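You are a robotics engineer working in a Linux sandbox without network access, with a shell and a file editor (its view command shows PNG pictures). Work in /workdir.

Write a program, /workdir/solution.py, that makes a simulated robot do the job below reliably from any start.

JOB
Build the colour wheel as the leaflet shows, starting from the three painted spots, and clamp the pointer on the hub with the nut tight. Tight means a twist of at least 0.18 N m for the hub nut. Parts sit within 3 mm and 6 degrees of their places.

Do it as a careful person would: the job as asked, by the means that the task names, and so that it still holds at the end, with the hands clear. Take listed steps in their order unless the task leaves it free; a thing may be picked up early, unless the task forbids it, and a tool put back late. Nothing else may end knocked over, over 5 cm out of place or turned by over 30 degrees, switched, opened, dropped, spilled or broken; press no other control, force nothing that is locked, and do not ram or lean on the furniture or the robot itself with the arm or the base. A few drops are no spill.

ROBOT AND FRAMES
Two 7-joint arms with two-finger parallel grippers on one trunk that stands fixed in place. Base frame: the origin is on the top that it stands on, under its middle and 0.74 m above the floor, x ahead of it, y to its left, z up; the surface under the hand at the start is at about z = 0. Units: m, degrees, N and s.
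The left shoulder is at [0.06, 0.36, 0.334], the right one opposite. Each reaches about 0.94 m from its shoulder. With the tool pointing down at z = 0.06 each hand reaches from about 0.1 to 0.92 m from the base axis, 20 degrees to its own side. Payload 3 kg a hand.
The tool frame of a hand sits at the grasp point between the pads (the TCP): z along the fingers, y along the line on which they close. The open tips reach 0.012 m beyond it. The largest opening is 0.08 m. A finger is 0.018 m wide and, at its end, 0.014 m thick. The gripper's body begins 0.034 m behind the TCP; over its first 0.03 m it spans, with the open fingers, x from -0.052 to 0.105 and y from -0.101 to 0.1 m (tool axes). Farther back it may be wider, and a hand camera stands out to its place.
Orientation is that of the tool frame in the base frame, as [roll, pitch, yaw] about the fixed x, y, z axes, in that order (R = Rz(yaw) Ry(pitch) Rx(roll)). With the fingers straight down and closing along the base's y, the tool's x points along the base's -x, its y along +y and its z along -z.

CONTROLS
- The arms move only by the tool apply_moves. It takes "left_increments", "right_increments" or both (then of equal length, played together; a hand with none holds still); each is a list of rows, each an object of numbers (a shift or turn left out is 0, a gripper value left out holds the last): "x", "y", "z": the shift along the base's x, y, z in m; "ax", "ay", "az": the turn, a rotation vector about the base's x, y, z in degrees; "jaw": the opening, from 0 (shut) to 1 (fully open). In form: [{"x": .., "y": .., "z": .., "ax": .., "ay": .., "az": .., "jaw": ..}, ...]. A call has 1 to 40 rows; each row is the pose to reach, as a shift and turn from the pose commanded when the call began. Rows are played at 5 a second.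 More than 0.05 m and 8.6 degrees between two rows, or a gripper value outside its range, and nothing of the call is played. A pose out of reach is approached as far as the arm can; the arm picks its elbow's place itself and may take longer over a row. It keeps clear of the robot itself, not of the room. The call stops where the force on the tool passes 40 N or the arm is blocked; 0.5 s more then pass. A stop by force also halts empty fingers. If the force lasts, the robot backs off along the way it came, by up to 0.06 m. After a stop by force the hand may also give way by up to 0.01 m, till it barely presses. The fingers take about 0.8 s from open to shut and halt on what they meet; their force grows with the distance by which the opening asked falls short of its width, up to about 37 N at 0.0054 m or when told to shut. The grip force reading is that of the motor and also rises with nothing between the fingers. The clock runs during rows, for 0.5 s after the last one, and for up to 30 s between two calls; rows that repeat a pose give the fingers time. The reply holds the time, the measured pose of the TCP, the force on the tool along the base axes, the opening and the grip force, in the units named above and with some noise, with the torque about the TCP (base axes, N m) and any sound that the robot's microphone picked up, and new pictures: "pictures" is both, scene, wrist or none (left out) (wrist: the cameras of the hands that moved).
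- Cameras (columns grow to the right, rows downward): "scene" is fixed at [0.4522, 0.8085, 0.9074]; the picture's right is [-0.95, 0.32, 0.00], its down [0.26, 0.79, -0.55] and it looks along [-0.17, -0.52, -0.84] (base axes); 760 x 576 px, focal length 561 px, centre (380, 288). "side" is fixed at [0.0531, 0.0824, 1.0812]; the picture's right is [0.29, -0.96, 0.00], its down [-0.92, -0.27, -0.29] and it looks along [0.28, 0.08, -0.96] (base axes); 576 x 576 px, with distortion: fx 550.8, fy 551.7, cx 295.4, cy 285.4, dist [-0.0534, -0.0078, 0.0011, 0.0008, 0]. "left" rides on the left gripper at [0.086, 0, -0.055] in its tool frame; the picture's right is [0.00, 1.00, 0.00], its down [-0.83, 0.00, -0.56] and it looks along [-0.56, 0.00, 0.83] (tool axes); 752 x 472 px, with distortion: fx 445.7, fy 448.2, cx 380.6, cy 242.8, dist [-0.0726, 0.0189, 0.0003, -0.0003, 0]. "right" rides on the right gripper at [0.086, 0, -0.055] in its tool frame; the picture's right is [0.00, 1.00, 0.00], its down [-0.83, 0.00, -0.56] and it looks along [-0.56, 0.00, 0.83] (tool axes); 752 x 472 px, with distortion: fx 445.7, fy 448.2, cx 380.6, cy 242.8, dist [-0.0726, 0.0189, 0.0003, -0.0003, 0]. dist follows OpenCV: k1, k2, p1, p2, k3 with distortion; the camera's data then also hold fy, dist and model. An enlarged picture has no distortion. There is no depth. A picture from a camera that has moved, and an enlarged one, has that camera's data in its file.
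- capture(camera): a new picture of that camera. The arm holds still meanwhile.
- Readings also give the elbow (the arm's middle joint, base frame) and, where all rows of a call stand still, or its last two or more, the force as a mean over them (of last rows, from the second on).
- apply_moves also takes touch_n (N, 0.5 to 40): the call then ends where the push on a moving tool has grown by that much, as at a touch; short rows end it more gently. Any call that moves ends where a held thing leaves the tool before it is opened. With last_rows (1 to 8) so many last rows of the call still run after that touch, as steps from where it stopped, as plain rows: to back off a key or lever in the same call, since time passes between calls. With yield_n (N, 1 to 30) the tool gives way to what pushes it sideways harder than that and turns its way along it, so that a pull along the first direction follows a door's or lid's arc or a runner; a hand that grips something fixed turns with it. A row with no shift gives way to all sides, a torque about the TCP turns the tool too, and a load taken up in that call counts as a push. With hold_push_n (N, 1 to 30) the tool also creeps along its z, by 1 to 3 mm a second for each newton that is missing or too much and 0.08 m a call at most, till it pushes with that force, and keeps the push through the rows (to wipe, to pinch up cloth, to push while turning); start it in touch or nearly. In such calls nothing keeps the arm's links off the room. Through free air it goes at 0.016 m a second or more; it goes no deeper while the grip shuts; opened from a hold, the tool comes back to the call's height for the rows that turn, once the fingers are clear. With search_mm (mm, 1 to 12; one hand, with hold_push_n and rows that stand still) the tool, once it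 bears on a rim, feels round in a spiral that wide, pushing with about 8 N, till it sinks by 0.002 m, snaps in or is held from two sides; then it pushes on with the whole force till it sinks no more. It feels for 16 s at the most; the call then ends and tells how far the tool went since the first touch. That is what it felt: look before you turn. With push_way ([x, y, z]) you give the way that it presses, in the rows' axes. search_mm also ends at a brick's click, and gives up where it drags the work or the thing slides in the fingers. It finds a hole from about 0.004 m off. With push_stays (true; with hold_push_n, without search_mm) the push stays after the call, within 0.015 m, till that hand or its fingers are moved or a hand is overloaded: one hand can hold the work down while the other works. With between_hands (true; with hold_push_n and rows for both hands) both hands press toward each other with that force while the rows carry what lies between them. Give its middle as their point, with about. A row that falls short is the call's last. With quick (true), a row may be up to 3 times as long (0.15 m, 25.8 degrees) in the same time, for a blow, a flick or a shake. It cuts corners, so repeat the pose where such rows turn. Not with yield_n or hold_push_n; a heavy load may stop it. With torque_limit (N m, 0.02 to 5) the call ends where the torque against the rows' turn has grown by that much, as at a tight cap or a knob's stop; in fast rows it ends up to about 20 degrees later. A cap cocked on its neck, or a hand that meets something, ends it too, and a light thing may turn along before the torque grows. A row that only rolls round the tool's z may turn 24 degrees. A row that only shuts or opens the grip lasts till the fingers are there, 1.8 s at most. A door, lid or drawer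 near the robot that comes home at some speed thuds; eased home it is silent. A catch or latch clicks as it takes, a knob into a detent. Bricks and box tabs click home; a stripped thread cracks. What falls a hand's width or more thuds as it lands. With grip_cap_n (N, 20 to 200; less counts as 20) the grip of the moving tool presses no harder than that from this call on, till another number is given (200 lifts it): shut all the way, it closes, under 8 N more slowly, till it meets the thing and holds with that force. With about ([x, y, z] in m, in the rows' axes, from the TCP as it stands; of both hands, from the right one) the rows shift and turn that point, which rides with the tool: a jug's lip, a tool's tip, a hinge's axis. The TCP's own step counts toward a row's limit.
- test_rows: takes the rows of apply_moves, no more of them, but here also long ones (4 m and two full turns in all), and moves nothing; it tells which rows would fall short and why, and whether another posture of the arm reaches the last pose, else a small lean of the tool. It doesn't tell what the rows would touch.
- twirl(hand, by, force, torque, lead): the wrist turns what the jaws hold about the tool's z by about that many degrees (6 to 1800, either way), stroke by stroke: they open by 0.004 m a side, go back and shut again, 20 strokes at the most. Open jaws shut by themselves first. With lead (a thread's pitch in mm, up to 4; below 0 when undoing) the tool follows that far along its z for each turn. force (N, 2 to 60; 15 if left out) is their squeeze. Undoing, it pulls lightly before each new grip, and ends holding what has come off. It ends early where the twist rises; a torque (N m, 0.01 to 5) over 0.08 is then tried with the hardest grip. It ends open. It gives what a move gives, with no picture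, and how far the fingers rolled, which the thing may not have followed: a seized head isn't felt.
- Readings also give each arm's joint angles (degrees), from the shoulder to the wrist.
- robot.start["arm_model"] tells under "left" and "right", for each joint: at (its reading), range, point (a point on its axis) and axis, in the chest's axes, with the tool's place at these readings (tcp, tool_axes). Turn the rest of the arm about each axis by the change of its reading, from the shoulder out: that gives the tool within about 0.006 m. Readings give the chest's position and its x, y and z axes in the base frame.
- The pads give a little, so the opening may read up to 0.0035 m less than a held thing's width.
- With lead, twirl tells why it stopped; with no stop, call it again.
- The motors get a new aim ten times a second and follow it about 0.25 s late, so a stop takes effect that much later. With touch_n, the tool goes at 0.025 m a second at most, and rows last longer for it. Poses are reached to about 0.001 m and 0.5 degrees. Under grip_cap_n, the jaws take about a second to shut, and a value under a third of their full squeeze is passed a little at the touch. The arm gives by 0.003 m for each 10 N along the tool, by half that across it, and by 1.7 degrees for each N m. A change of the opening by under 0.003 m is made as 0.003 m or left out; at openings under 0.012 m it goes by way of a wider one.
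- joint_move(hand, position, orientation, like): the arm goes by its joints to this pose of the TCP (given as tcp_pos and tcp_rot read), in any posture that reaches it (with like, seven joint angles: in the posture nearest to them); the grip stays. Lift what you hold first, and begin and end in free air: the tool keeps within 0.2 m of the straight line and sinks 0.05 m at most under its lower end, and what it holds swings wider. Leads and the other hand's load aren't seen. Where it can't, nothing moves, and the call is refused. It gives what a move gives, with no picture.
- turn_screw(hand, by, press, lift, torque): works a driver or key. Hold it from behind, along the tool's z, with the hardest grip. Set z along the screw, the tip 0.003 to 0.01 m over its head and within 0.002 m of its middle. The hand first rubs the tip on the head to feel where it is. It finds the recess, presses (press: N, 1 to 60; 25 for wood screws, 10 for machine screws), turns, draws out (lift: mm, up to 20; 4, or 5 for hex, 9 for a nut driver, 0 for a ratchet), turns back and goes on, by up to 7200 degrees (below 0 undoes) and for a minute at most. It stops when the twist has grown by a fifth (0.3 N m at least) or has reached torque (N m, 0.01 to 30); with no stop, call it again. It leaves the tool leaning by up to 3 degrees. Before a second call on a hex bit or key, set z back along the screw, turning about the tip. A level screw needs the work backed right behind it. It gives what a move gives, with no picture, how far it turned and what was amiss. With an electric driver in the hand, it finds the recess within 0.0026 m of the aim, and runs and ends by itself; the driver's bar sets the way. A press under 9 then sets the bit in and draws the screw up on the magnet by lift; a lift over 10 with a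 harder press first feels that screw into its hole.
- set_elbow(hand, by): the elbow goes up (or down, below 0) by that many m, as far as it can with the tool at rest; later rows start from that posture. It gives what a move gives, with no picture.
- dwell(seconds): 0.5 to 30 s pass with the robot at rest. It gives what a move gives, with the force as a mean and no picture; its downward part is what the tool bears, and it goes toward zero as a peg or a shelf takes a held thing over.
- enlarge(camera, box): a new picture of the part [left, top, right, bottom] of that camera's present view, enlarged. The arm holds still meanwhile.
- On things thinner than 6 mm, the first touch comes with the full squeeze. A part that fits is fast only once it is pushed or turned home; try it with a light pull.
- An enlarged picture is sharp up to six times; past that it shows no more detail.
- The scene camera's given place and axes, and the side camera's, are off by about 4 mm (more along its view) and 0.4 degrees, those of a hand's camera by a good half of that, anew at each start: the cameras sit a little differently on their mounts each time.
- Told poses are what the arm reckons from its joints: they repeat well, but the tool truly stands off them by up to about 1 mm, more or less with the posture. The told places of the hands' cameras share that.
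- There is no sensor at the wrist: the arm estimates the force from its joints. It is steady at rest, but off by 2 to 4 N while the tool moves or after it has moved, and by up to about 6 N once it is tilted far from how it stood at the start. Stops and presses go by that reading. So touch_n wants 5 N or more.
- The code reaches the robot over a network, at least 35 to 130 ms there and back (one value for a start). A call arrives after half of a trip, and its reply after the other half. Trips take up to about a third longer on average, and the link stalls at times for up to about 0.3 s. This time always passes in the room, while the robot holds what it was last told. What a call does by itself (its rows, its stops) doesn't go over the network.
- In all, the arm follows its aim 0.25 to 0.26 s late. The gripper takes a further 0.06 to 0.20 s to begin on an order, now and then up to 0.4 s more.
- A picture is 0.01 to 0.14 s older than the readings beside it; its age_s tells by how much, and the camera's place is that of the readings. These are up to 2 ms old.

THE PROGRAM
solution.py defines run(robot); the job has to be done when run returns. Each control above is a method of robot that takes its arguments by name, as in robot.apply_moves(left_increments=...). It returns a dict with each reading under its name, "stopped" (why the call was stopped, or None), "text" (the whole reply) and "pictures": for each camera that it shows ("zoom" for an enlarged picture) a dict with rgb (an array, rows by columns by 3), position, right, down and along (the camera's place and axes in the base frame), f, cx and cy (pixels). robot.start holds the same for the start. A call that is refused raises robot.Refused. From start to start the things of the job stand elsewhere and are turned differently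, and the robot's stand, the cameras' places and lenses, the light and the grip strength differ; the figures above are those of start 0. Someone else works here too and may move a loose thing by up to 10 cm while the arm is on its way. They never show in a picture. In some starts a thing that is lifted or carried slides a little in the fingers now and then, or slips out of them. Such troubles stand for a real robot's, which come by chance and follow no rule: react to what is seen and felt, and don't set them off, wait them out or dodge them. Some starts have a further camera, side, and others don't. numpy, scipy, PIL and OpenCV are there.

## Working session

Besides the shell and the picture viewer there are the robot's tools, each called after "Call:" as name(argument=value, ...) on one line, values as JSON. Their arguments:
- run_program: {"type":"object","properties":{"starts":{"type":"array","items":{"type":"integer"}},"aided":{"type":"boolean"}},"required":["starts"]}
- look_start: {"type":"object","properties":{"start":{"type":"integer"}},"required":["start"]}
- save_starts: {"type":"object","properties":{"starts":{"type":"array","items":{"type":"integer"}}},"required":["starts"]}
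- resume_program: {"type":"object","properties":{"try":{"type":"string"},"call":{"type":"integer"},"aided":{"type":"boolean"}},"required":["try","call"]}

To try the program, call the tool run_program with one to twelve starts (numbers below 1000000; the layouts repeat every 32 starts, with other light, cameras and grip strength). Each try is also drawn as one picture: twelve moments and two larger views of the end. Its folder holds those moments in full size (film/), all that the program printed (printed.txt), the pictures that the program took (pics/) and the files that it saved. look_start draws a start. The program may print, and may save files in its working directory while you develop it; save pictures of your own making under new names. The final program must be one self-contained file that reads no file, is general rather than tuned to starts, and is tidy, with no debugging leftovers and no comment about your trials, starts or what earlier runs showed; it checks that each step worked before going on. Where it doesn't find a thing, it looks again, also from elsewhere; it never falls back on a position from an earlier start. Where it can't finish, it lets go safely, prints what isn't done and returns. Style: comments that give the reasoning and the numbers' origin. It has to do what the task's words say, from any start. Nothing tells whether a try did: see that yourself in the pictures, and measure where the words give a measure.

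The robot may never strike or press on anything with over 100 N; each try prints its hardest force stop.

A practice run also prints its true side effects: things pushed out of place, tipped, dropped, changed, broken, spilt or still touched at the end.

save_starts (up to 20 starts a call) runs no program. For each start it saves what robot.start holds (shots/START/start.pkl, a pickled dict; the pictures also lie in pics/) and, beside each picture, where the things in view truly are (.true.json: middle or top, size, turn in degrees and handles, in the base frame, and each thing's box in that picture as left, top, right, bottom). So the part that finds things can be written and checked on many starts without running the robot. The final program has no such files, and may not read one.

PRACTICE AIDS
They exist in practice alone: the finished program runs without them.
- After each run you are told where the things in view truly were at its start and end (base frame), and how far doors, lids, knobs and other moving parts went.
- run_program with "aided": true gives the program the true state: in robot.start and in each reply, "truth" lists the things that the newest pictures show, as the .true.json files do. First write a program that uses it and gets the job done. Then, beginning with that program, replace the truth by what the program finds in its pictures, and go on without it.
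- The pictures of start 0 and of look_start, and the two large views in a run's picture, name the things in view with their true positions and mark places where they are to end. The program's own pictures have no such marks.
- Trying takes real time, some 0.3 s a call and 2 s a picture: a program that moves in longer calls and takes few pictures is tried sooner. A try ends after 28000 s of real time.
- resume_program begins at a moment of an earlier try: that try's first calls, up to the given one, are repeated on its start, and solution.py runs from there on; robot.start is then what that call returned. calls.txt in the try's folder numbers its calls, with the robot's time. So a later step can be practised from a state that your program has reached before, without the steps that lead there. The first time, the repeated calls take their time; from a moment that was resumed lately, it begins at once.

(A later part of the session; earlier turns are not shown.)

```bash
cd /workdir && cat src/50_view.py src/60_grips.py
```

```text
# ---------------------------------------------------------------------------- pictures

FAINT = 0.04  # a weaker change of colour from pixel to pixel, as a share, may be mere grain


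class View:
    """One picture of a hand camera."""

    def __init__(self, arm, picture):
        self.arm, self.tool = arm, arm.pose
        axes = np.array([picture[key] for key in ("right", "down", "along")], float).T
        self.told = frame(picture["position"], Rotation.from_matrix(axes).as_matrix())
        self.focal = np.array([picture["f"], picture.get("fy", picture["f"])], float)
        self.centre = np.array([picture["cx"], picture["cy"]], float)
        self.lens = np.array(picture.get("dist", np.zeros(5)), float)
        self.rgb = picture["rgb"].astype(np.float32)
        self.size = np.array(self.rgb.shape[1::-1])
        self.fingers = [place(self.tool, finger) for finger in fingers(arm.opening + 0.001)]

    @property
    def pose(self):
        return self.told @ screw(self.arm.mount)

    def project(self, points, pose=None):
        local = place(inv(self.pose if pose is None else pose), points)
        x, y = np.moveaxis(local[..., :2] / np.maximum(local[..., 2:], 1e-3), -1, 0)
        k1, k2, p1, p2, k3 = self.lens
        r = np.minimum(x * x + y * y, 1.6)  # the lens model folds back far outside the picture
        gain = 1 + r * (k1 + r * (k2 + r * k3))
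        bent = [x * gain + 2 * p1 * x * y + p2 * (r + 2 * x * x),
                y * gain + 2 * p2 * x * y + p1 * (r + 2 * y * y)]
        return np.clip(np.stack(bent, -1) * self.focal + self.centre, -1e4, 1e4)

    def ground(self, pixels, height):
        """Where the rays through some pixels meet a level plane."""
        flat = (np.array(pixels, float).reshape(-1, 1, 2) - self.centre) / self.focal
        flat = cv2.undistortPoints(flat, np.eye(3), self.lens).reshape(-1, 2)
        rays, eye = np.c_[flat, np.ones(len(flat))] @ self.pose[:3, :3].T, self.pose[:3, 3]
        return eye + rays * (height - eye[2]) / np.minimum(rays[:, 2:], -1e-3)

    def sample(self, pixels, image=None):
        image = self.rgb if image is None else image
        grid = pixels.reshape(len(pixels), -1, 2).astype(np.float32)
        return cv2.remap(image, grid, None, cv2.INTER_LINEAR).reshape(pixels.shape[:-1] + image.shape[2:])

    def outline(self, corners):
        """A mask of the pixels that a convex body covers."""
        hull = cv2.convexHull(np.round(self.project(corners)).astype(np.int32))
        return cv2.fillConvexPoly(np.zeros(self.rgb.shape[:2], np.uint8), hull, 1)

    def unhidden(self, bodies=()):
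        """A mask that is 1 off the picture's border, the fingers and the given bodies."""
        hidden = np.pad(np.zeros(self.size[::-1] - 2, np.uint8), 1, constant_values=1)
        for corners in [*self.fingers, *bodies]:
            hidden |= self.outline(corners)
        return 1.0 - cv2.dilate(hidden, np.ones((7, 7))).astype(np.float32)

    def shows(self, points, unhidden):
        return self.sample(self.project(points)[:, None], unhidden)[:, 0] > 0.99

    def colour(self, shape, pose, unhidden):
        """The colour of a part's top, taken near its edge, where there is no lettering."""
        points = place(pose, shape.edge - 0.003 * shape.outward)
        points = points[self.shows(points, unhidden)]
        return np.median(self.sample(self.project(points)[:, None]), (0, 1)) if len(points) else np.zeros(3)

    def blank(self, shape, pose):
        """Whether a tile shows its unlettered back. Letters have a contrast of over 7 %, grain under 2 %."""
        grey, pixel = self.rgb.mean(2) + 10, self.pixel_size(pose[:3, 3])
        fine, broad = (cv2.GaussianBlur(grey, (0, 0), width / pixel) for width in (0.0004, 0.0015))
        face = self.outline(place(pose, 0.7 * shape.top)) * self.unhidden() > 0
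        return face.any() and np.percentile(np.abs(fine / broad - 1)[face], 90) < 0.045

    def tone(self, rgb):
        """A colour as a complex number, freed of the camera's cast: hue as angle, saturation as length."""
        rgb = rgb / self.arm.white * self.arm.white.mean()
        return rgb @ np.exp(2j * np.pi / 3 * np.arange(3)) / (rgb.max(-1) + 1)

    def slopes(self, points, across, along, reach, unhidden):
        """Colour slopes on short lines that cross an edge at the given points.

        Returns the points' pixels, the lines' directions, the offsets along them (pixels),
        the slopes (points x offsets x colours; zero where hidden) and the colours themselves.
        """
        pixels = self.project(points)
        tangent = unit(self.project(points + 1e-3 * along) - pixels)
        normal = tangent[:, ::-1] * (1, -1)
        normal *= np.sign(dot(normal, self.project(points + 1e-3 * across) - pixels))[:, None]
        offsets = np.arange(-int(2 * reach) - 8, int(2 * reach) + 9) / 2
        grid = (pixels[:, None, None] + offsets[:, None, None] * normal[:, None, None]
                + np.linspace(-2, 2, 5)[:, None] * tangent[:, None, None])
        colours = self.sample(grid).mean(2)
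        slopes = ndimage.gaussian_filter1d(colours, 1.6, 1, order=1) * 2
        return pixels, normal, offsets, slopes * self.sample(grid[:, :, 2], unhidden)[..., None], colours

    def pixel_size(self, point):
        return np.linalg.norm(point - self.told[:3, 3]) / self.focal[0]


def peaks(strength, weight, offsets, reach):
    """In each row the peak within reach that the weights favour: its offset and its own strength."""
    before, top, after = strength[:, :-2], strength[:, 1:-1], strength[:, 2:]
    score = np.where((top >= before) & (top > after), (strength * weight)[:, 1:-1], 0)
    score *= np.abs(offsets[1:-1]) <= reach
    exact = offsets[1:-1] + 0.25 * (after - before) / np.maximum(2 * top - before - after, 1e-9)
    best = np.arange(len(score)), score.argmax(1)
    return exact[best], np.where(score[best] > 0.05 * top[best], top[best], 0)


@dataclass
class Matches:
    """Model points whose edges were found in a picture, at these pixels, along these normals."""
    view: View
    points: np.ndarray
    pixels: np.ndarray
    normals: np.ndarray
    sought: int           # how many telling points should have been visible
    telling: np.ndarray   # which of the points found are of that kind

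    @classmethod
    def none(cls, view):
        return cls(view, np.zeros((0, 3)), np.zeros((0, 2)), np.zeros((0, 2)), 0, np.zeros(0, bool))

    def confirmed(self, pose, tolerance):
        """The share of the model that was found within so many pixels of its place.

        Where a side's lower edge is lost in the shadow, its top edge makes up for two thirds.
        """
        good = np.abs(self.misses(pose)) < tolerance
        either = min(len(np.unique(self.points[good, :2], axis=0)), self.sought)
        return (np.sum(good & self.telling) + 2 * either) / (3 * max(self.sought, 1))

    def misses(self, pose, camera=None):
        return dot(self.view.project(place(pose, self.points), camera) - self.pixels, self.normals)


def match_ribs(view, disc, reach, unhidden):
    """A rib's top is a light band between two shadows: a rise and a fall one rib width apart."""
    points, across = place(disc, RIB_POINTS), RIB_ACROSS @ disc[:3, :3].T
    flanks = [points - across * RIB / 2, points + across * RIB / 2]
    visible = view.shows(flanks[0], unhidden) & view.shows(flanks[1], unhidden)
    if not visible.any():
        return Matches.none(view)
    reach = max(reach / view.pixel_size(disc[:3, 3]), 1.5)
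    strength = []
    for flank, sign in zip(flanks, (1, -1)):
        _, normals, offsets, slopes, colours = view.slopes(
            flank[visible], across[visible], np.cross(disc[:3, 2], across[visible]), reach, unhidden)
        strength.append(np.maximum(sign * slopes.mean(2) / (colours.mean((1, 2))[:, None] + 8), 0))
    offset, score = peaks(np.sqrt(strength[0] * strength[1]), 1.0, offsets, reach)
    found = score > 0.012
    pixels = view.project(points[visible]) + offset[:, None] * normals
    return Matches(view, RIB_POINTS[visible][found], pixels[found], normals[found], visible.sum(), found[found])


def solve(misses, spread, start=None, noise=0.5):
    """Robust least squares, each unknown held near zero by its spread.

    misses(unknowns) gives distances in pixels, which scatter by noise; larger ones count less.
    """
    spread = np.array(spread, float)
    x = np.zeros(len(spread)) if start is None else start / spread
    for scale in (4, 2, 1, 1):
        miss = misses(x * spread) / noise
        slope = np.stack([(misses((x + 0.01 * e) * spread) / noise - miss) / 0.01
                          for e in np.eye(len(x))], 1)
        weighted = slope.T / (1 + (miss / (2 * scale)) ** 2)
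        x = x - np.linalg.solve(weighted @ slope + np.eye(len(x)), weighted @ miss + x)
    return x * spread


def match_edges(view, shape, pose, reach, unhidden, with_foot=True):
    """Find a part's top edges, and the lower edges of the sides that face the camera.

    Only the outline is telling: the edge between the top and a side is often too faint to see.
    """
    facing = dot(shape.outward, place(inv(pose), view.pose[:3, 3]) - shape.edge) > 0.02
    facing &= with_foot
    points = np.r_[shape.edge, shape.foot[facing]]
    outward = np.r_[shape.outward, shape.outward[facing]] @ pose[:3, :3].T
    telling = np.r_[~facing, facing[facing]]
    visible = view.shows(place(pose, points), unhidden)
    if not visible.any():
        return Matches.none(view)
    points, outward, telling = points[visible], outward[visible], telling[visible]
    reach = max(reach / view.pixel_size(pose[:3, 3]), 1.5)
    pixels, normals, offsets, slopes, colours = view.slopes(
        place(pose, points), outward, np.cross(pose[:3, 2], outward), reach, unhidden)
    strength = np.linalg.norm(slopes, axis=2) / (colours.max((1, 2))[:, None] + 10)
    # A top edge has the top's colour just inside it; a lower edge has a darker side there.
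    top, inside = view.colour(shape, pose, unhidden), np.roll(colours, 5, 1)
    like = np.exp(-(np.linalg.norm(inside - top, axis=2) / (top.max() + 10) / 0.3) ** 2)
    weight = np.where(points[:, 2:] > -0.001, 0.15 + 0.85 * like, 1 - 0.7 * like)
    if shape is not POINTER:  # in light and shade alike, some of the part's hue is left
        weight *= np.clip(2.5 * (view.tone(inside) / (view.tone(top) + 1e-6)).real - 0.25, 0, 1)
    offset, raw = peaks(strength, weight * np.exp(-0.5 * (offsets / reach) ** 2), offsets, reach)
    found = raw > FAINT
    pixels = pixels + offset[:, None] * normals
    return Matches(view, points[found], pixels[found], normals[found], telling.sum(), telling[found])


def search(view, edge, across, period, height, least):
    """Level poses at which the model's edges lie on edges of the picture; the best come first.

    The picture is redrawn as seen from above. Edge directions are compared as doubled angles,
    so it does not matter which side of an edge is the lighter one.
    """
    step, radius = 0.0015, np.linalg.norm(edge, axis=1).max()
    middle = view.ground(view.centre, height)[0]
    count = int(min(1.1 * np.linalg.norm(middle - view.pose[:3, 3]), 0.4) / step)
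    span = np.arange(-count, count + 1) * step
    pixels = view.project(middle + lattice(span, span, [0]).reshape(len(span), len(span), 3))
    above = view.sample(pixels, cv2.GaussianBlur(view.rgb, (0, 0), 0.4 * step / view.pixel_size(middle)))
    dx, dy = np.gradient(above, axis=(0, 1))
    doubled = ((dx + 1j * dy) ** 2).sum(2) / (above.max(2) + 10) ** 2
    doubled *= view.sample(pixels, view.unhidden()) / (np.abs(doubled) + 0.004)
    field = cv2.GaussianBlur(np.dstack([doubled.real, doubled.imag]).astype(np.float32), (0, 0), 0.8)
    half = int(radius / step) + 2
    field = np.pad(field, ((half, half), (half, half), (0, 0)))
    yaws = np.linspace(0, period, int(np.radians(period) * radius / 0.0035) + 1, endpoint=False)
    best, best_yaw = np.zeros((2, len(span), len(span)), np.float32)
    for yaw in yaws:
        template = np.zeros((2 * half + 1, 2 * half + 1, 2), np.float32)
        cells = np.round(place(spin(yaw), edge)[:, :2] / step).astype(int) + half
        angle = 2 * (np.arctan2(across[:, 1], across[:, 0]) + np.radians(yaw))
        np.add.at(template, tuple(cells.T), np.c_[np.cos(angle), np.sin(angle)] / len(edge))
        score = cv2.matchTemplate(field, template, cv2.TM_CCORR)
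        best_yaw[score > best] = yaw
        best = np.maximum(best, score)
    spots = np.argwhere((best == ndimage.maximum_filter(best, 7)) & (best > least))
    return [frame(middle + (span[i], span[j], 0)) @ spin(best_yaw[i, j])
            for i, j in sorted(spots, key=lambda spot: -best[tuple(spot)])]


@dataclass
class Fit:
    pose: np.ndarray
    quality: float  # the share of the part's visible outline that the picture confirms
    support: int    # how many points of the model lie on edges of the picture


def fit_part(view, shape, guess, spread, reach, unhidden, with_foot=True):
    """Refine a part's pose; spread tells how far each shift and turn of it may be off."""
    # From close by, it is the rounding of the edges that limits the fit, not the pixels.
    step, noise = np.zeros(6), max(0.5, 0.00025 / view.pixel_size(guess[:3, 3]))
    for share in (1, 0.5, 0.25):
        found = match_edges(view, shape, guess @ screw(step), share * reach, unhidden, with_foot)
        if len(found.points) < 10:
            return Fit(guess, 0.0, 0)
        step = solve(lambda s: found.misses(guess @ screw(s)), spread, step, noise)
    pose = guess @ screw(step)
    return Fit(pose, found.confirmed(pose, 2 * noise), np.sum(np.abs(found.misses(pose)) < 2 * noise))


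def best_fit(fits, good=0.96):
    """The best of several fits. The first is from the likeliest guess, and stands if it is good.

    A top edge can pass for a lower edge, so the number of points explained counts as well.
    """
    first = next(fits)
    if first.quality > good:
        return first
    return max([replace(first, support=1.08 * first.support), *fits], key=lambda fit: fit.quality * fit.support)


def find_leaflet(views, disc):
    """The pose of the leaning sheet, or None: origin mid-way along its lower edge, z up the sheet.

    Its white margin is lighter than the table and the mat. The lower edge gives distance and
    turn, then the two side edges give the sideways place and the lean.
    """
    masks = [view.unhidden() for view in views]
    lights = [np.log(cv2.blur(view.rgb.min(2), (3, 3)) + 8) for view in views]

    def best(poses, inner, outer):
        poses, total, count = np.array(poses), 0, 0
        for view, mask, light in zip(views, masks, lights):
            a, b = (view.project(place_at_each(poses, points)) for points in (inner, outer))
            seen = view.sample(a, mask) * view.sample(b, mask) > 0.99
            total = total + (seen * np.clip(view.sample(a, light) - view.sample(b, light), -0.6, 0.6)).sum(1)
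            count = count + seen.sum(1)
        score = total / (count + 5)
        return poses[score > score.max() - 0.01].mean(0), score.max()

    along, up = np.linspace(-0.18, 0.18, 25), np.linspace(0.01, 0.12, 12)
    foot, first = best([frame((disc[0, 3] + x, disc[1, 3], disc[2, 3] + MAT)) @ spin(yaw)
                        for x in np.arange(DISC_RADIUS, 0.35, 0.002) for yaw in np.arange(-15, 15.1, 0.5)],
                       lattice([0.002], along, [0.003]), lattice([-0.003], along, [0]))
    half = LEAFLET[0] / 2
    pose, second = best([foot @ frame(y * Y) @ spin(lean, Y)
                         for y in np.arange(-0.15, 0.15, 0.002) for lean in range(10, 46)],
                        lattice([0], (0.003 - half, half - 0.003), up),
                        lattice([0], (-0.003 - half, half + 0.003), up))
    return screw(unscrew(pose)) if min(first, second) > 0.15 else None


# ---------------------------------------------------------------------------- grips

@dataclass(eq=False)
class Grip:
    tool: np.ndarray  # the tool's pose in the part's frame
    width: float
    cost: float
    firm: bool        # on two parallel faces, near the middle: good enough to fit the part with


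def grip_lines(shape):
    """Lines on which the fingers can close.

    Each comes as (direction, the stretch across it where the pads bear, shifts of the line, cost).
    """
    ends = np.stack([shape.top, np.roll(shape.top, -1, 0)], 1)
    normals = unit(np.cross(ends[:, 1] - ends[:, 0], Z))
    # How far past a side's end the pad's middle may be: 5 mm of its 18 must bear. The pointer
    # tapers gently enough to be held further out, and the nut is taken at its middle.
    past = {POINTER: 0.017, NUT: -0.003}.get(shape, 0.004)
    shifts = np.arange(-6, 7) * 0.006
    for i, j in itertools.permutations(range(len(ends)), 2):
        spans = np.sort(ends[[i, j]] @ np.cross(Z, normals[i]), 1)
        low, high = spans[:, 0].max(), spans[:, 1].min()
        if normals[i] @ normals[j] < -0.999 and high - low > 0.005:  # two parallel sides
            yield normals[i], (low, high), shifts[(shifts > low - past) & (shifts < high + past)], 0
        # Two outermost corners will do to move a tile: the pads press along the line between them.
        closing = unit(shape.top[i] - shape.top[j])
        reach, corner = shape.top @ closing, shape.top[i] @ np.cross(Z, closing)
        if shape in RINGS and reach.argmax() == i and reach.argmin() == j:
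            yield closing, (corner, corner), corner + np.array([0, -0.004, 0.004]), 60


def list_grips(shape, depth):
    """All grips on a part, the best first. The hand may lean about the line on which it closes.

    depth is how far the finger tips go down the sides where there is little room below.
    """
    grips, deepest = [], shape.thickness - 0.003
    for closing, stretch, shifts, extra in grip_lines(shape):
        sideways, reach = np.cross(Z, closing), shape.top @ closing
        for shift, lean in itertools.product(shifts, (0, -10, 10, -15, 15, -20, 20)):
            off = abs(shift - shifts.mean())
            firm = not extra and off < 0.013
            sine, cosine = abs(np.sin(np.radians(lean))), np.cos(np.radians(lean))
            # A leaning pad reaches down furthest at one corner, and less far where it bears.
            corner = shift - PAD * np.sign(lean)
            loss = min(abs(corner - np.clip(corner, *stretch)), 2 * PAD) * sine / cosine
            for k, down in enumerate([depth] if firm or deepest < depth else [deepest, depth]):
                if down - loss < 0.003:  # the pad would ride up over the edge
                    continue
                middle = shift * sideways + (reach.min() + reach.max()) / 2 * closing - down / 2 * Z
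                tool = (frame(middle, np.array([sideways, closing, -Z]).T) @ spin(lean, Y)
                        @ frame(((down / 2 - PAD * sine) / cosine - TIP) * Z))
                grips.append(Grip(tool, np.ptp(reach), extra + 4000 * off + 3 * abs(lean) + 20 * k, firm))
    return sorted(grips, key=lambda grip: grip.cost)


# A seated tile stands 8.8 mm above the ribs, so the tips may go 7 mm down its sides. On a tint
# they go less far, or the thick part of the inner finger would meet the stud.
GRIPS = {shape: list_grips(shape, depth)
         for shape, depth in ((HUE, 0.0065), (TINT, 0.0055), (POINTER, 0.007), (NUT, 0.008))}
```

```bash
cd /workdir && cat src/70_scene.py
```

```text
# ---------------------------------------------------------------------------- what lies where

# The leaflet's steps. The hues run round the disc in the order of PARTS, from yellow by way of
# red to blue, and each tint lies inside the hue that it is made from.
STEPS = (("yellow", "red", "blue"), ("orange", "violet", "green"),
         ("yellow-orange", "red-orange", "red-violet", "blue-violet", "blue-green", "yellow-green"),
         ("primrose", "peach", "rose", "lilac", "sky", "mint"), ("pointer",), ("nut",))
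RIB_HEIGHT = 0.0174  # of the ribs' tops above the table: mat, disc and rib together
RESTS = 0.008        # height of the two rests that the pointer is laid out on
SURE = 0.82          # fit quality; a tile fitted the wrong way round reaches about 0.75
# What a part may lie on, as heights above the mat: the mat, a pocket, the ribs, seated tiles.
LEVELS = (0.0, FLOOR - MAT, -MAT, FLOOR - MAT + HUE.thickness)


def places(sense):
    """Each part's pose in the disc's frame; sense is 1 where red lies anticlockwise of yellow."""
    found = {"pointer": frame((BOSS[1] + POINTER.thickness) * Z),
             "nut": frame((BOSS[1] + POINTER.thickness + NUT.thickness) * Z)}
    for shape, (sides, inner, outer) in RINGS.items():
        for k, name in enumerate(name for name in PARTS if SHAPES[name] is shape):
            found[name] = (spin(sense * k * 360 / sides)
                           @ frame(((inner + outer) / 2, 0, FLOOR + shape.thickness)))
    return found


def colour_miss(name, colour):
    """How unlike a part's colour a measured chroma is; up to about 3 for the part itself."""
    _, hue, saturation = PARTS[name]
    if saturation == 0:
        return abs(colour) / 0.1
    turned = wrap(np.degrees(np.angle(colour)) - hue)
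    # Glare washes a colour out but keeps its hue.
    faded = np.log((abs(colour) + 0.02) / (saturation + 0.02))
    return np.hypot(turned / (2 + 1 / saturation), faded / 0.22)


def camera_over(point, height, yaw, tip):
    """The tool pose from which the camera sees a point; at tip = 34 the tool is upright."""
    return frame(point) @ spin(yaw) @ spin(-tip, X) @ frame(height * Z) @ spin(180, X) @ inv(CAMERA)


class Scene:
    """What is known of the table, and the looking that keeps it up to date."""

    def __init__(self, robot):
        self.robot = robot
        self.arms = [Arm(robot, "left"), Arm(robot, "right")]
        self.busy = None     # the arm that is away from its resting place
        self.disc = None     # the disc's pose
        self.leaflet = None  # the leaflet's pose
        self.places = {}     # name: pose in the disc's frame where the part belongs
        self.loose = {}      # name: pose where it was last seen
        self.seated = {}     # name: pose in the disc's frame where it was put

    def note(self, *a, **k):
        pass

    # ---- the room

    def parts(self, disc):
        """The poses of all parts that are loose or seated, with the disc at a given pose."""
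        return {**self.loose, **{name: disc @ pose for name, pose in self.seated.items()}}

    def room(self, arm, without=(), disc=None):
        """The obstacles for one arm. Till they are measured, leaflet and parts get a wide berth."""
        other = self.arms[arm is self.arms[0]]
        disc = self.disc if disc is None else disc
        # A busy arm is sent to rest before the other one moves.
        room = MAST + FENCE + [arm.column] + other.as_obstacles(other.rest if other is self.busy else other.q)
        if self.leaflet is None:
            sheet = np.r_[lattice([0.45], (-2, 2), [0]), lattice([0.6], (-2, 2), [0.3])]
        else:
            sheet = place(self.leaflet, lattice([0], np.array([-0.5, 0.5]) * LEAFLET[0], (0, LEAFLET[1])))
        back = sheet[:, 0].max() + 0.03  # the wall stands just behind the leaflet
        room += [Solid(np.r_[sheet, sheet * (0, 1, 1) + back * X, sheet * (0, 1, 0) + back * X], 0.005),
                 Solid(lattice((back, 2), (-2, 2), (-1, 2)))]
        if disc is None:
            return room + [Solid(lattice((-2, 2), (-2, 2), (-1, 0.06)))]
        # Beside the mat the table is lower, as the height of a part that lies there tells.
        floors = [pose[2, 3] - SHAPES[name].thickness for name, pose in self.loose.items() if name in without]
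        room.append(Solid(lattice((-2, 2), (-2, 2), (-1, min([disc[2, 3] + MAT, *floors])))))
        for radius, top in ((DISC_RADIUS, 0), BOSS, STUD):
            room.append(Solid(place(disc, np.r_[ring(radius, 24) + top * Z, ring(radius, 24) + MAT * Z])))
        return room + [Solid(place(pose, SHAPES[name].corners))
                       for name, pose in self.parts(disc).items() if name not in without]

    def go(self, arm, plans):
        """Move one arm, after sending the other to rest. Returns the index of the plan taken."""
        if self.busy not in (None, arm):
            self.park(self.busy)
        self.busy = arm
        return arm.travel(self.room(arm), plans)

    def park(self, arm):
        """Rest an arm, raised and turned away from the work."""
        base, room = arm.chain.shoulder * (1, 1, 0), self.room(arm)
        poses = [frame(base) @ spin(away * np.sign(base[1])) @ frame((0.36, 0, 0.34)) @ DOWN
                 for away in range(70, 0, -15)]
        gaps = hand_clearance(room, poses, hand_points(FULL_JAW))
        if arm.travel(room, [(30 * k, [pose]) for k, pose in enumerate(poses) if gaps[k] > 0.015]) is None:
            raise Setback(f"the {arm.side} arm finds no way to its resting place")
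        arm.rest, self.busy = arm.q, None

    def look_at(self, arm, point, height, yaws=range(0, 360, 30), tips=(0, 17, 34)):
        """A picture of a point from the handiest of several sides, or None if none is in reach."""
        tips = tips if arm.load is None else (34,)
        plans = [(tips.index(tip) * 20, [camera_over(point, height, yaw, tip)])
                 for yaw in yaws for tip in tips]
        return None if self.go(arm, plans) is None else arm.look()

    # ---- the disc

    def covers(self, view, without=None):
        """The bodies that may hide the wheel in a view: the hub, its parts, and the hand's load."""
        bodies = [] if view.arm.load is None else [place(view.tool, view.arm.load)]
        if without == "nut":
            return bodies
        bodies += [place(self.disc, np.r_[ring(radius, 8) + top * Z, ring(radius, 8)])
                   for radius, top in (BOSS, STUD)[without == "pointer":]]
        return bodies + [place(self.disc @ pose, SHAPES[name].corners) for name, pose in self.seated.items()
                         if SHAPES[name] not in RINGS and name != without]

    def match_disc(self, view, disc, reach):
        """Matches of the ribs that are still to be seen, and of the tiles seated between them."""
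        covers = self.covers(view)
        tiles = [(SHAPES[name], pose) for name, pose in self.seated.items() if SHAPES[name] in RINGS]
        bodies = [place(disc @ pose, shape.corners) for shape, pose in tiles]
        found = [match_ribs(view, disc, reach, view.unhidden(covers + bodies))]
        unhidden = view.unhidden(covers)
        for shape, pose in tiles:
            edges = match_edges(view, shape, disc @ pose, reach, unhidden, False)
            found.append(replace(edges, points=place(pose, edges.points)))
        return Matches(view, *(np.concatenate([getattr(m, key) for m in found])
                               for key in ("points", "pixels", "normals")),
                       sum(m.sought for m in found), np.concatenate([m.telling for m in found]))

    def fit_disc(self, view, guess, slack=0.001):
        """The disc's pose as this view shows it, or None where it is not near the guess."""
        step = np.zeros(6)
        for reach in (3 * slack, 2 * slack, 0.0012, 0.0008):
            found = self.match_disc(view, guess @ screw(step), reach)
            if len(found.points) < 25:
                self.note("disc few", view, n=len(found.points))
                return None
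            step = solve(lambda s: found.misses(guess @ screw(s)),
                         (slack, slack, slack / 2, 0.1, 0.1, 400 * slack), step)
        pose = guess @ screw(step)
        # Seated tiles lie up to 0.6 mm off the middle of their pockets.
        allowed = 1 + 0.0006 / view.pixel_size(pose[:3, 3]) * (found.points[:, 2] > 0.001)
        quality = found.confirmed(pose, allowed)
        self.note("disc", view, n=found.sought, q=quality, step=step * [1e3, 1e3, 1e3, 1, 1, 1])
        return pose if quality > 0.6 else None

    def follow_disc(self, view, slack=0.001):
        """Take the disc's pose from the newest view, which shares the arm's present error."""
        pose = self.fit_disc(view, frame((*self.disc[:2, 3], RIB_HEIGHT)) @ spin(heading(self.disc)), slack)
        if pose is None:
            raise Setback("the disc is not where it was")
        self.disc = pose

    def search_disc(self, view):
        """Find the disc anew in a view. The three primaries tell its turn: their spots or tiles."""
        for guess in search(view, RIB_POINTS, RIB_ACROSS, 60, RIB_HEIGHT, 0.1)[:3]:
            options = []
            for sense, k in itertools.product((-1, 1), range(6)):
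                disc, layout = guess @ spin(60 * k), self.places or places(sense)
                misses = []
                for name in STEPS[0]:
                    spot = disc @ layout[name] @ frame((0 if name in self.seated else -HUE.thickness) * Z)
                    points = place(spot, ring(0.015 if name in self.seated else 0.005, 12))
                    if view.shows(points, view.unhidden()).all():
                        colour = np.median(view.sample(view.project(points)[:, None]), (0, 1))
                        misses.append(abs(view.tone(colour) - 0.7 * np.exp(1j * np.radians(PARTS[name][1]))))
                if len(misses) >= 2:
                    options.append((np.mean(misses), disc, layout))
            miss, disc, layout = min(options, key=lambda option: option[0], default=(1, None, None))
            before, self.disc = self.disc, disc
            self.disc = self.fit_disc(view, disc, 0.003) if miss < 0.35 else None
            if self.disc is not None:
                self.places = layout
                return True
            self.disc = before
        return False

    def find_disc(self, arm):
        """Look for the disc where it was, then all over the table in front of the robot."""
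        spots = [] if self.disc is None else [(self.disc[:3, 3], 0.33)]
        for point, height in spots + [((0.33, y, 0), 0.45) for y in (0.25, 0, 0.5, -0.25)]:
            view = self.look_at(arm, point, height)
            if view and self.search_disc(view):
                return view
        raise Setback("the disc is not to be seen")

    def calibrate(self, arm):
        """Find how the camera really sits on the hand, and its white, from views of the disc.

        Views from all sides separate the camera's sideways offset from the disc's place, and
        views at two slants do so for the offset along the tool.
        """
        views = [self.look_at(arm, self.disc[:3, 3], height, range(yaw - 30, yaw + 31, 15), tips)
                 for yaw, height, tips in ((90, 0.3, (0, 17)), (0, 0.2, (34, 17)), (270, 0.24, (0, 17, 34)),
                                           (180, 0.2, (34, 17)), (90, 0.17, (34,)))]
        views = [view for view in views if view]
        poses = [self.fit_disc(view, self.disc, 0.003) for view in views]
        found = [self.match_disc(v, pose, 0.001) for v, pose in zip(views, poses) if pose is not None]
        if len(found) < max(len(views) - 1, 3):
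            raise Setback(f"the {arm.side} camera gets too few good views of the disc")
        level = frame((*self.disc[:2, 3], RIB_HEIGHT)) @ spin(heading(self.disc))
        # Unknowns: the disc, the mount, and for each view the arm's own error of about 0.3 mm.
        x = solve(lambda x: np.concatenate([
            m.misses(frame(x[12 + 3 * k:15 + 3 * k]) @ level @ screw(x[:6]), m.view.told @ screw(x[6:12]))
            for k, m in enumerate(found)]),
            [0.005, 0.005, 0.0004, 0.05, 0.05, 1, 0.003, 0.003, 0.005] + [0.3] * 3 + [0.0003] * 3 * len(found),
            noise=0.3)
        self.disc, arm.mount = level @ screw(x[:6]), x[6:12]
        self.note("mount", None, n=len(found), mount=arm.mount * [1e3, 1e3, 1e3, 1, 1, 1], disc=unscrew(self.disc) * [1e3, 1e3, 1e3, 1, 1, 1])
        grey = np.concatenate([m.view.sample(m.pixels[:, None])[:, 0] for m in found])
        arm.white = np.median(grey[grey.max(1) < 245], 0)

    def proud(self, view, name, close=False):
        """How far a part's highest corner stands above its place; infinite if it is not there.

        The height shows only from close by.
        """
        shape, goal = SHAPES[name], self.disc @ self.seated[name]
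        play, twist = (0.001, 2) if shape in RINGS else (0.0004, 15 if shape is NUT else 4)
        rise, tip = (0.002, 3 if shape in RINGS else 1) if close else (0.0002, 0.1)
        fit = fit_part(view, shape, goal, (play, play, rise, tip, tip, twist), 0.003,
                       view.unhidden(self.covers(view, name)), False)
        off = inv(goal) @ fit.pose
        lift = (place(off, shape.top) - shape.top)[:, 2].max()
        self.note("check", view, name=name, q=fit.quality, pose=fit.pose, lift=lift * 1e3, d=unscrew(off) * [1e3, 1e3, 1e3, 1, 1, 1], close=close)
        there = (fit.quality > 0.6 and np.linalg.norm(off[:2, 3]) < 0.0025
                 and (shape is NUT or abs(heading(off)) < 5))
        return lift if there else np.inf

    def sits(self, arm, name):
        """Whether the part that the hand has just left lies flat in its place.

        One picture gives the height to about 1 mm, so in doubt one from another side is added.
        """
        view = arm.look()
        self.follow_disc(view, 0.002)
        if SHAPES[name] in RINGS and view.blank(SHAPES[name], self.disc @ self.seated[name]):
            return False
        heights = [self.proud(view, name, True)]
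        if heights[0] > 0.002:
            yaws = heading(view.pose) + np.array([180, 140, -140, 100, -100, 60, -60])
            if view := self.look_at(arm, (self.disc @ self.seated[name])[:3, 3], 0.15, yaws, (34,)):
                self.follow_disc(view, 0.002)
                heights.append(self.proud(view, name, True))
        heights = [height for height in heights if height < np.inf]
        return bool(heights) and np.mean(heights) < 0.0027  # caught on a rib, a corner is 4.2 mm too high

    # ---- the loose parts

    def resting(self, shape):
        """The height of a part's top as it lies on the mat."""
        return self.disc[2, 3] + MAT + shape.thickness

    def on_disc(self, pose):
        return np.linalg.norm((pose - self.disc)[:2, 3]) < DISC_RADIUS

    def fit_lying(self, view, shape, guess, unhidden):
        """Fit a loose part. It cannot reach into what bears it, and a pocket hides its lower edges."""
        roll = 1 if shape is POINTER else 4  # the pointer is too narrow to show its roll
        sunk = self.on_disc(guess) and guess[2, 3] < self.disc[2, 3] + shape.thickness - 0.002
        fit = fit_part(view, shape, guess, (0.003, 0.003, 0.002, roll, 4, 5), 0.004, unhidden, not sunk)
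        floor = self.disc[2, 3] + FLOOR if self.on_disc(fit.pose) else 0
        return replace(fit, pose=raised(fit.pose, max(floor - place(fit.pose, shape.corners)[:, 2].min(), 0)))

    def fit_close(self, view, shape, known):
        """Fit a loose part in a close view. One that fell may lie propped up on something."""
        unhidden = view.unhidden()

        def best(heights, tilts):
            guesses = [known] + [frame((*known[:2, 3], height)) @ spin(heading(known)) @ spin(tilt, axis)
                                 for height in heights for tilt in tilts for axis in ring(1, 8)]
            # The black pointer's shadow passes for its side, which favours a false roll.
            return best_fit((self.fit_lying(view, shape, guess, unhidden) for guess in guesses),
                            0.9 if shape is POINTER else 0.96)

        fit = best([known[2, 3] + 0.005], [20])
        if fit.quality < 0.9:  # from afar, the height of a tilted part is mostly misjudged
            fit = best(self.resting(shape) + np.array([0.003, 0.011, 0.019]), [20, 40])
        return fit

    def notice(self, views, levels=(None,), names=PARTS):
        """Look for the parts in some views and record where they lie. Returns the names found.

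        Where no levels are given, the parts are taken to lie on the mat, the pointer on its rests.
        """
        seen = []
        shapes = [shape for shape in GRIPS if any(SHAPES[name] is shape for name in set(names) - set(self.seated))]
        for view, shape, level in itertools.product(views, shapes, levels):
            unhidden = view.unhidden()
            level = RESTS * (shape is POINTER) if level is None else level
            kin = [name for name in PARTS if SHAPES[name] is shape]
            for guess in search(view, shape.edge, shape.outward, shape.period,
                                self.resting(shape) + level, 0.35)[:40]:
                colour = view.colour(shape, guess, unhidden)
                tone = view.tone(colour)
                if (min(colour_miss(name, tone) for name in kin) > 4
                        or shape is POINTER and colour.max() > 0.7 * view.arm.white.max()
                        or shape is NUT and self.on_mark(guess)):
                    continue
                fit = self.fit_lying(view, shape, guess, unhidden)
                share = view.shows(place(fit.pose, shape.edge), unhidden).mean()
                if fit.quality > SURE and share > 0.7:
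                    seen.append((fit.quality + 0.2 * share, shape, fit.pose, tone))
        distinct = []
        for item in sorted(seen, key=lambda item: -item[0]):
            if all(np.linalg.norm((item[2] - other[2])[:2, 3]) > 0.02 for other in distinct):
                distinct.append(item)
        known = self.parts(self.disc)

        def unlikeness(name, shape, pose, tone):
            """Nearness to its last place settles close colours, and nobody moves a part over 0.1 m."""
            moved = distance(known[name], pose) if name in known else 0.05
            return colour_miss(name, tone) - 2 * (moved < 0.02) + 9 * (moved > 0.13 or SHAPES[name] is not shape)

        # Each name goes to one thing only.
        cost = np.array([[unlikeness(name, *item[1:]) for name in PARTS]
                         for item in distinct]).reshape(-1, len(PARTS))
        found = []
        for i, j in zip(*linear_sum_assignment(np.minimum(cost, 5))):
            name = list(PARTS)[j]
            if cost[i, j] < 4 and name not in self.seated:
                self.loose[name] = distinct[i][2]
                found.append(name)
                self.note("part", None, name=name, pose=distinct[i][2], cost=cost[i, j], q=distinct[i][0], tone=(np.degrees(np.angle(distinct[i][3])), abs(distinct[i][3])))
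        return found

    def on_mark(self, pose):
        """The boss and the painted spots are as round and as wide as the nut."""
        marks = [self.disc] + [self.disc @ self.places[name] for name in STEPS[0]]
        return any(np.linalg.norm((pose - mark)[:2, 3]) < 0.01 for mark in marks)

    def patches(self, view, name):
        """Patches of a part's colour that no other part accounts for, as (miss, pose with x along it)."""
        others = [place(pose, SHAPES[other].corners) for other, pose in self.parts(self.disc).items()]
        miss = colour_miss(name, view.tone(cv2.blur(view.rgb, (5, 5))))
        alike = ndimage.binary_opening((miss < 2) * view.unhidden(others))
        labels, count = ndimage.label(ndimage.binary_closing(alike, np.ones((15, 15))))  # across glints
        for label in range(1, count + 1):
            height = self.resting(SHAPES[name]) + 0.015  # about that of a part on edge
            points = view.ground(np.argwhere(labels == label)[:, ::-1], height)
            spreads, axes = np.linalg.eigh(np.cov(points[:, :2].T))
            pose = frame(points.mean(0)) @ spin(np.degrees(np.arctan2(axes[1, 1], axes[0, 1])))
            width, length = np.sqrt(12 * spreads)  # of a rectangle with these spreads
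            if 0.018 < length < 0.085 and 0.006 < width < 0.06 and not self.on_mark(pose):
                yield np.median(miss[labels == label]), pose

    def survey(self):
        """Find the disc, calibrate both cameras on it, and find the leaflet and the parts."""
        views = [self.find_disc(self.arms[0])]
        for arm, side in zip(self.arms, (1, -1)):
            self.calibrate(arm)
            if self.leaflet is None:
                views.append(self.look_at(arm, self.disc[:3, 3] + 0.2 * X, 0.42, (90, 75, 105), (34, 17)))
                self.leaflet = find_leaflet([view for view in views if view], self.disc)
                self.note("leaflet", None, pose=self.leaflet)
            views += [self.look_at(arm, self.disc[:3, 3] + (x, side * 0.3, 0), 0.36, (90, 270))
                      for x in (0.06, -0.08)]
        self.notice([view for view in views if view])
```

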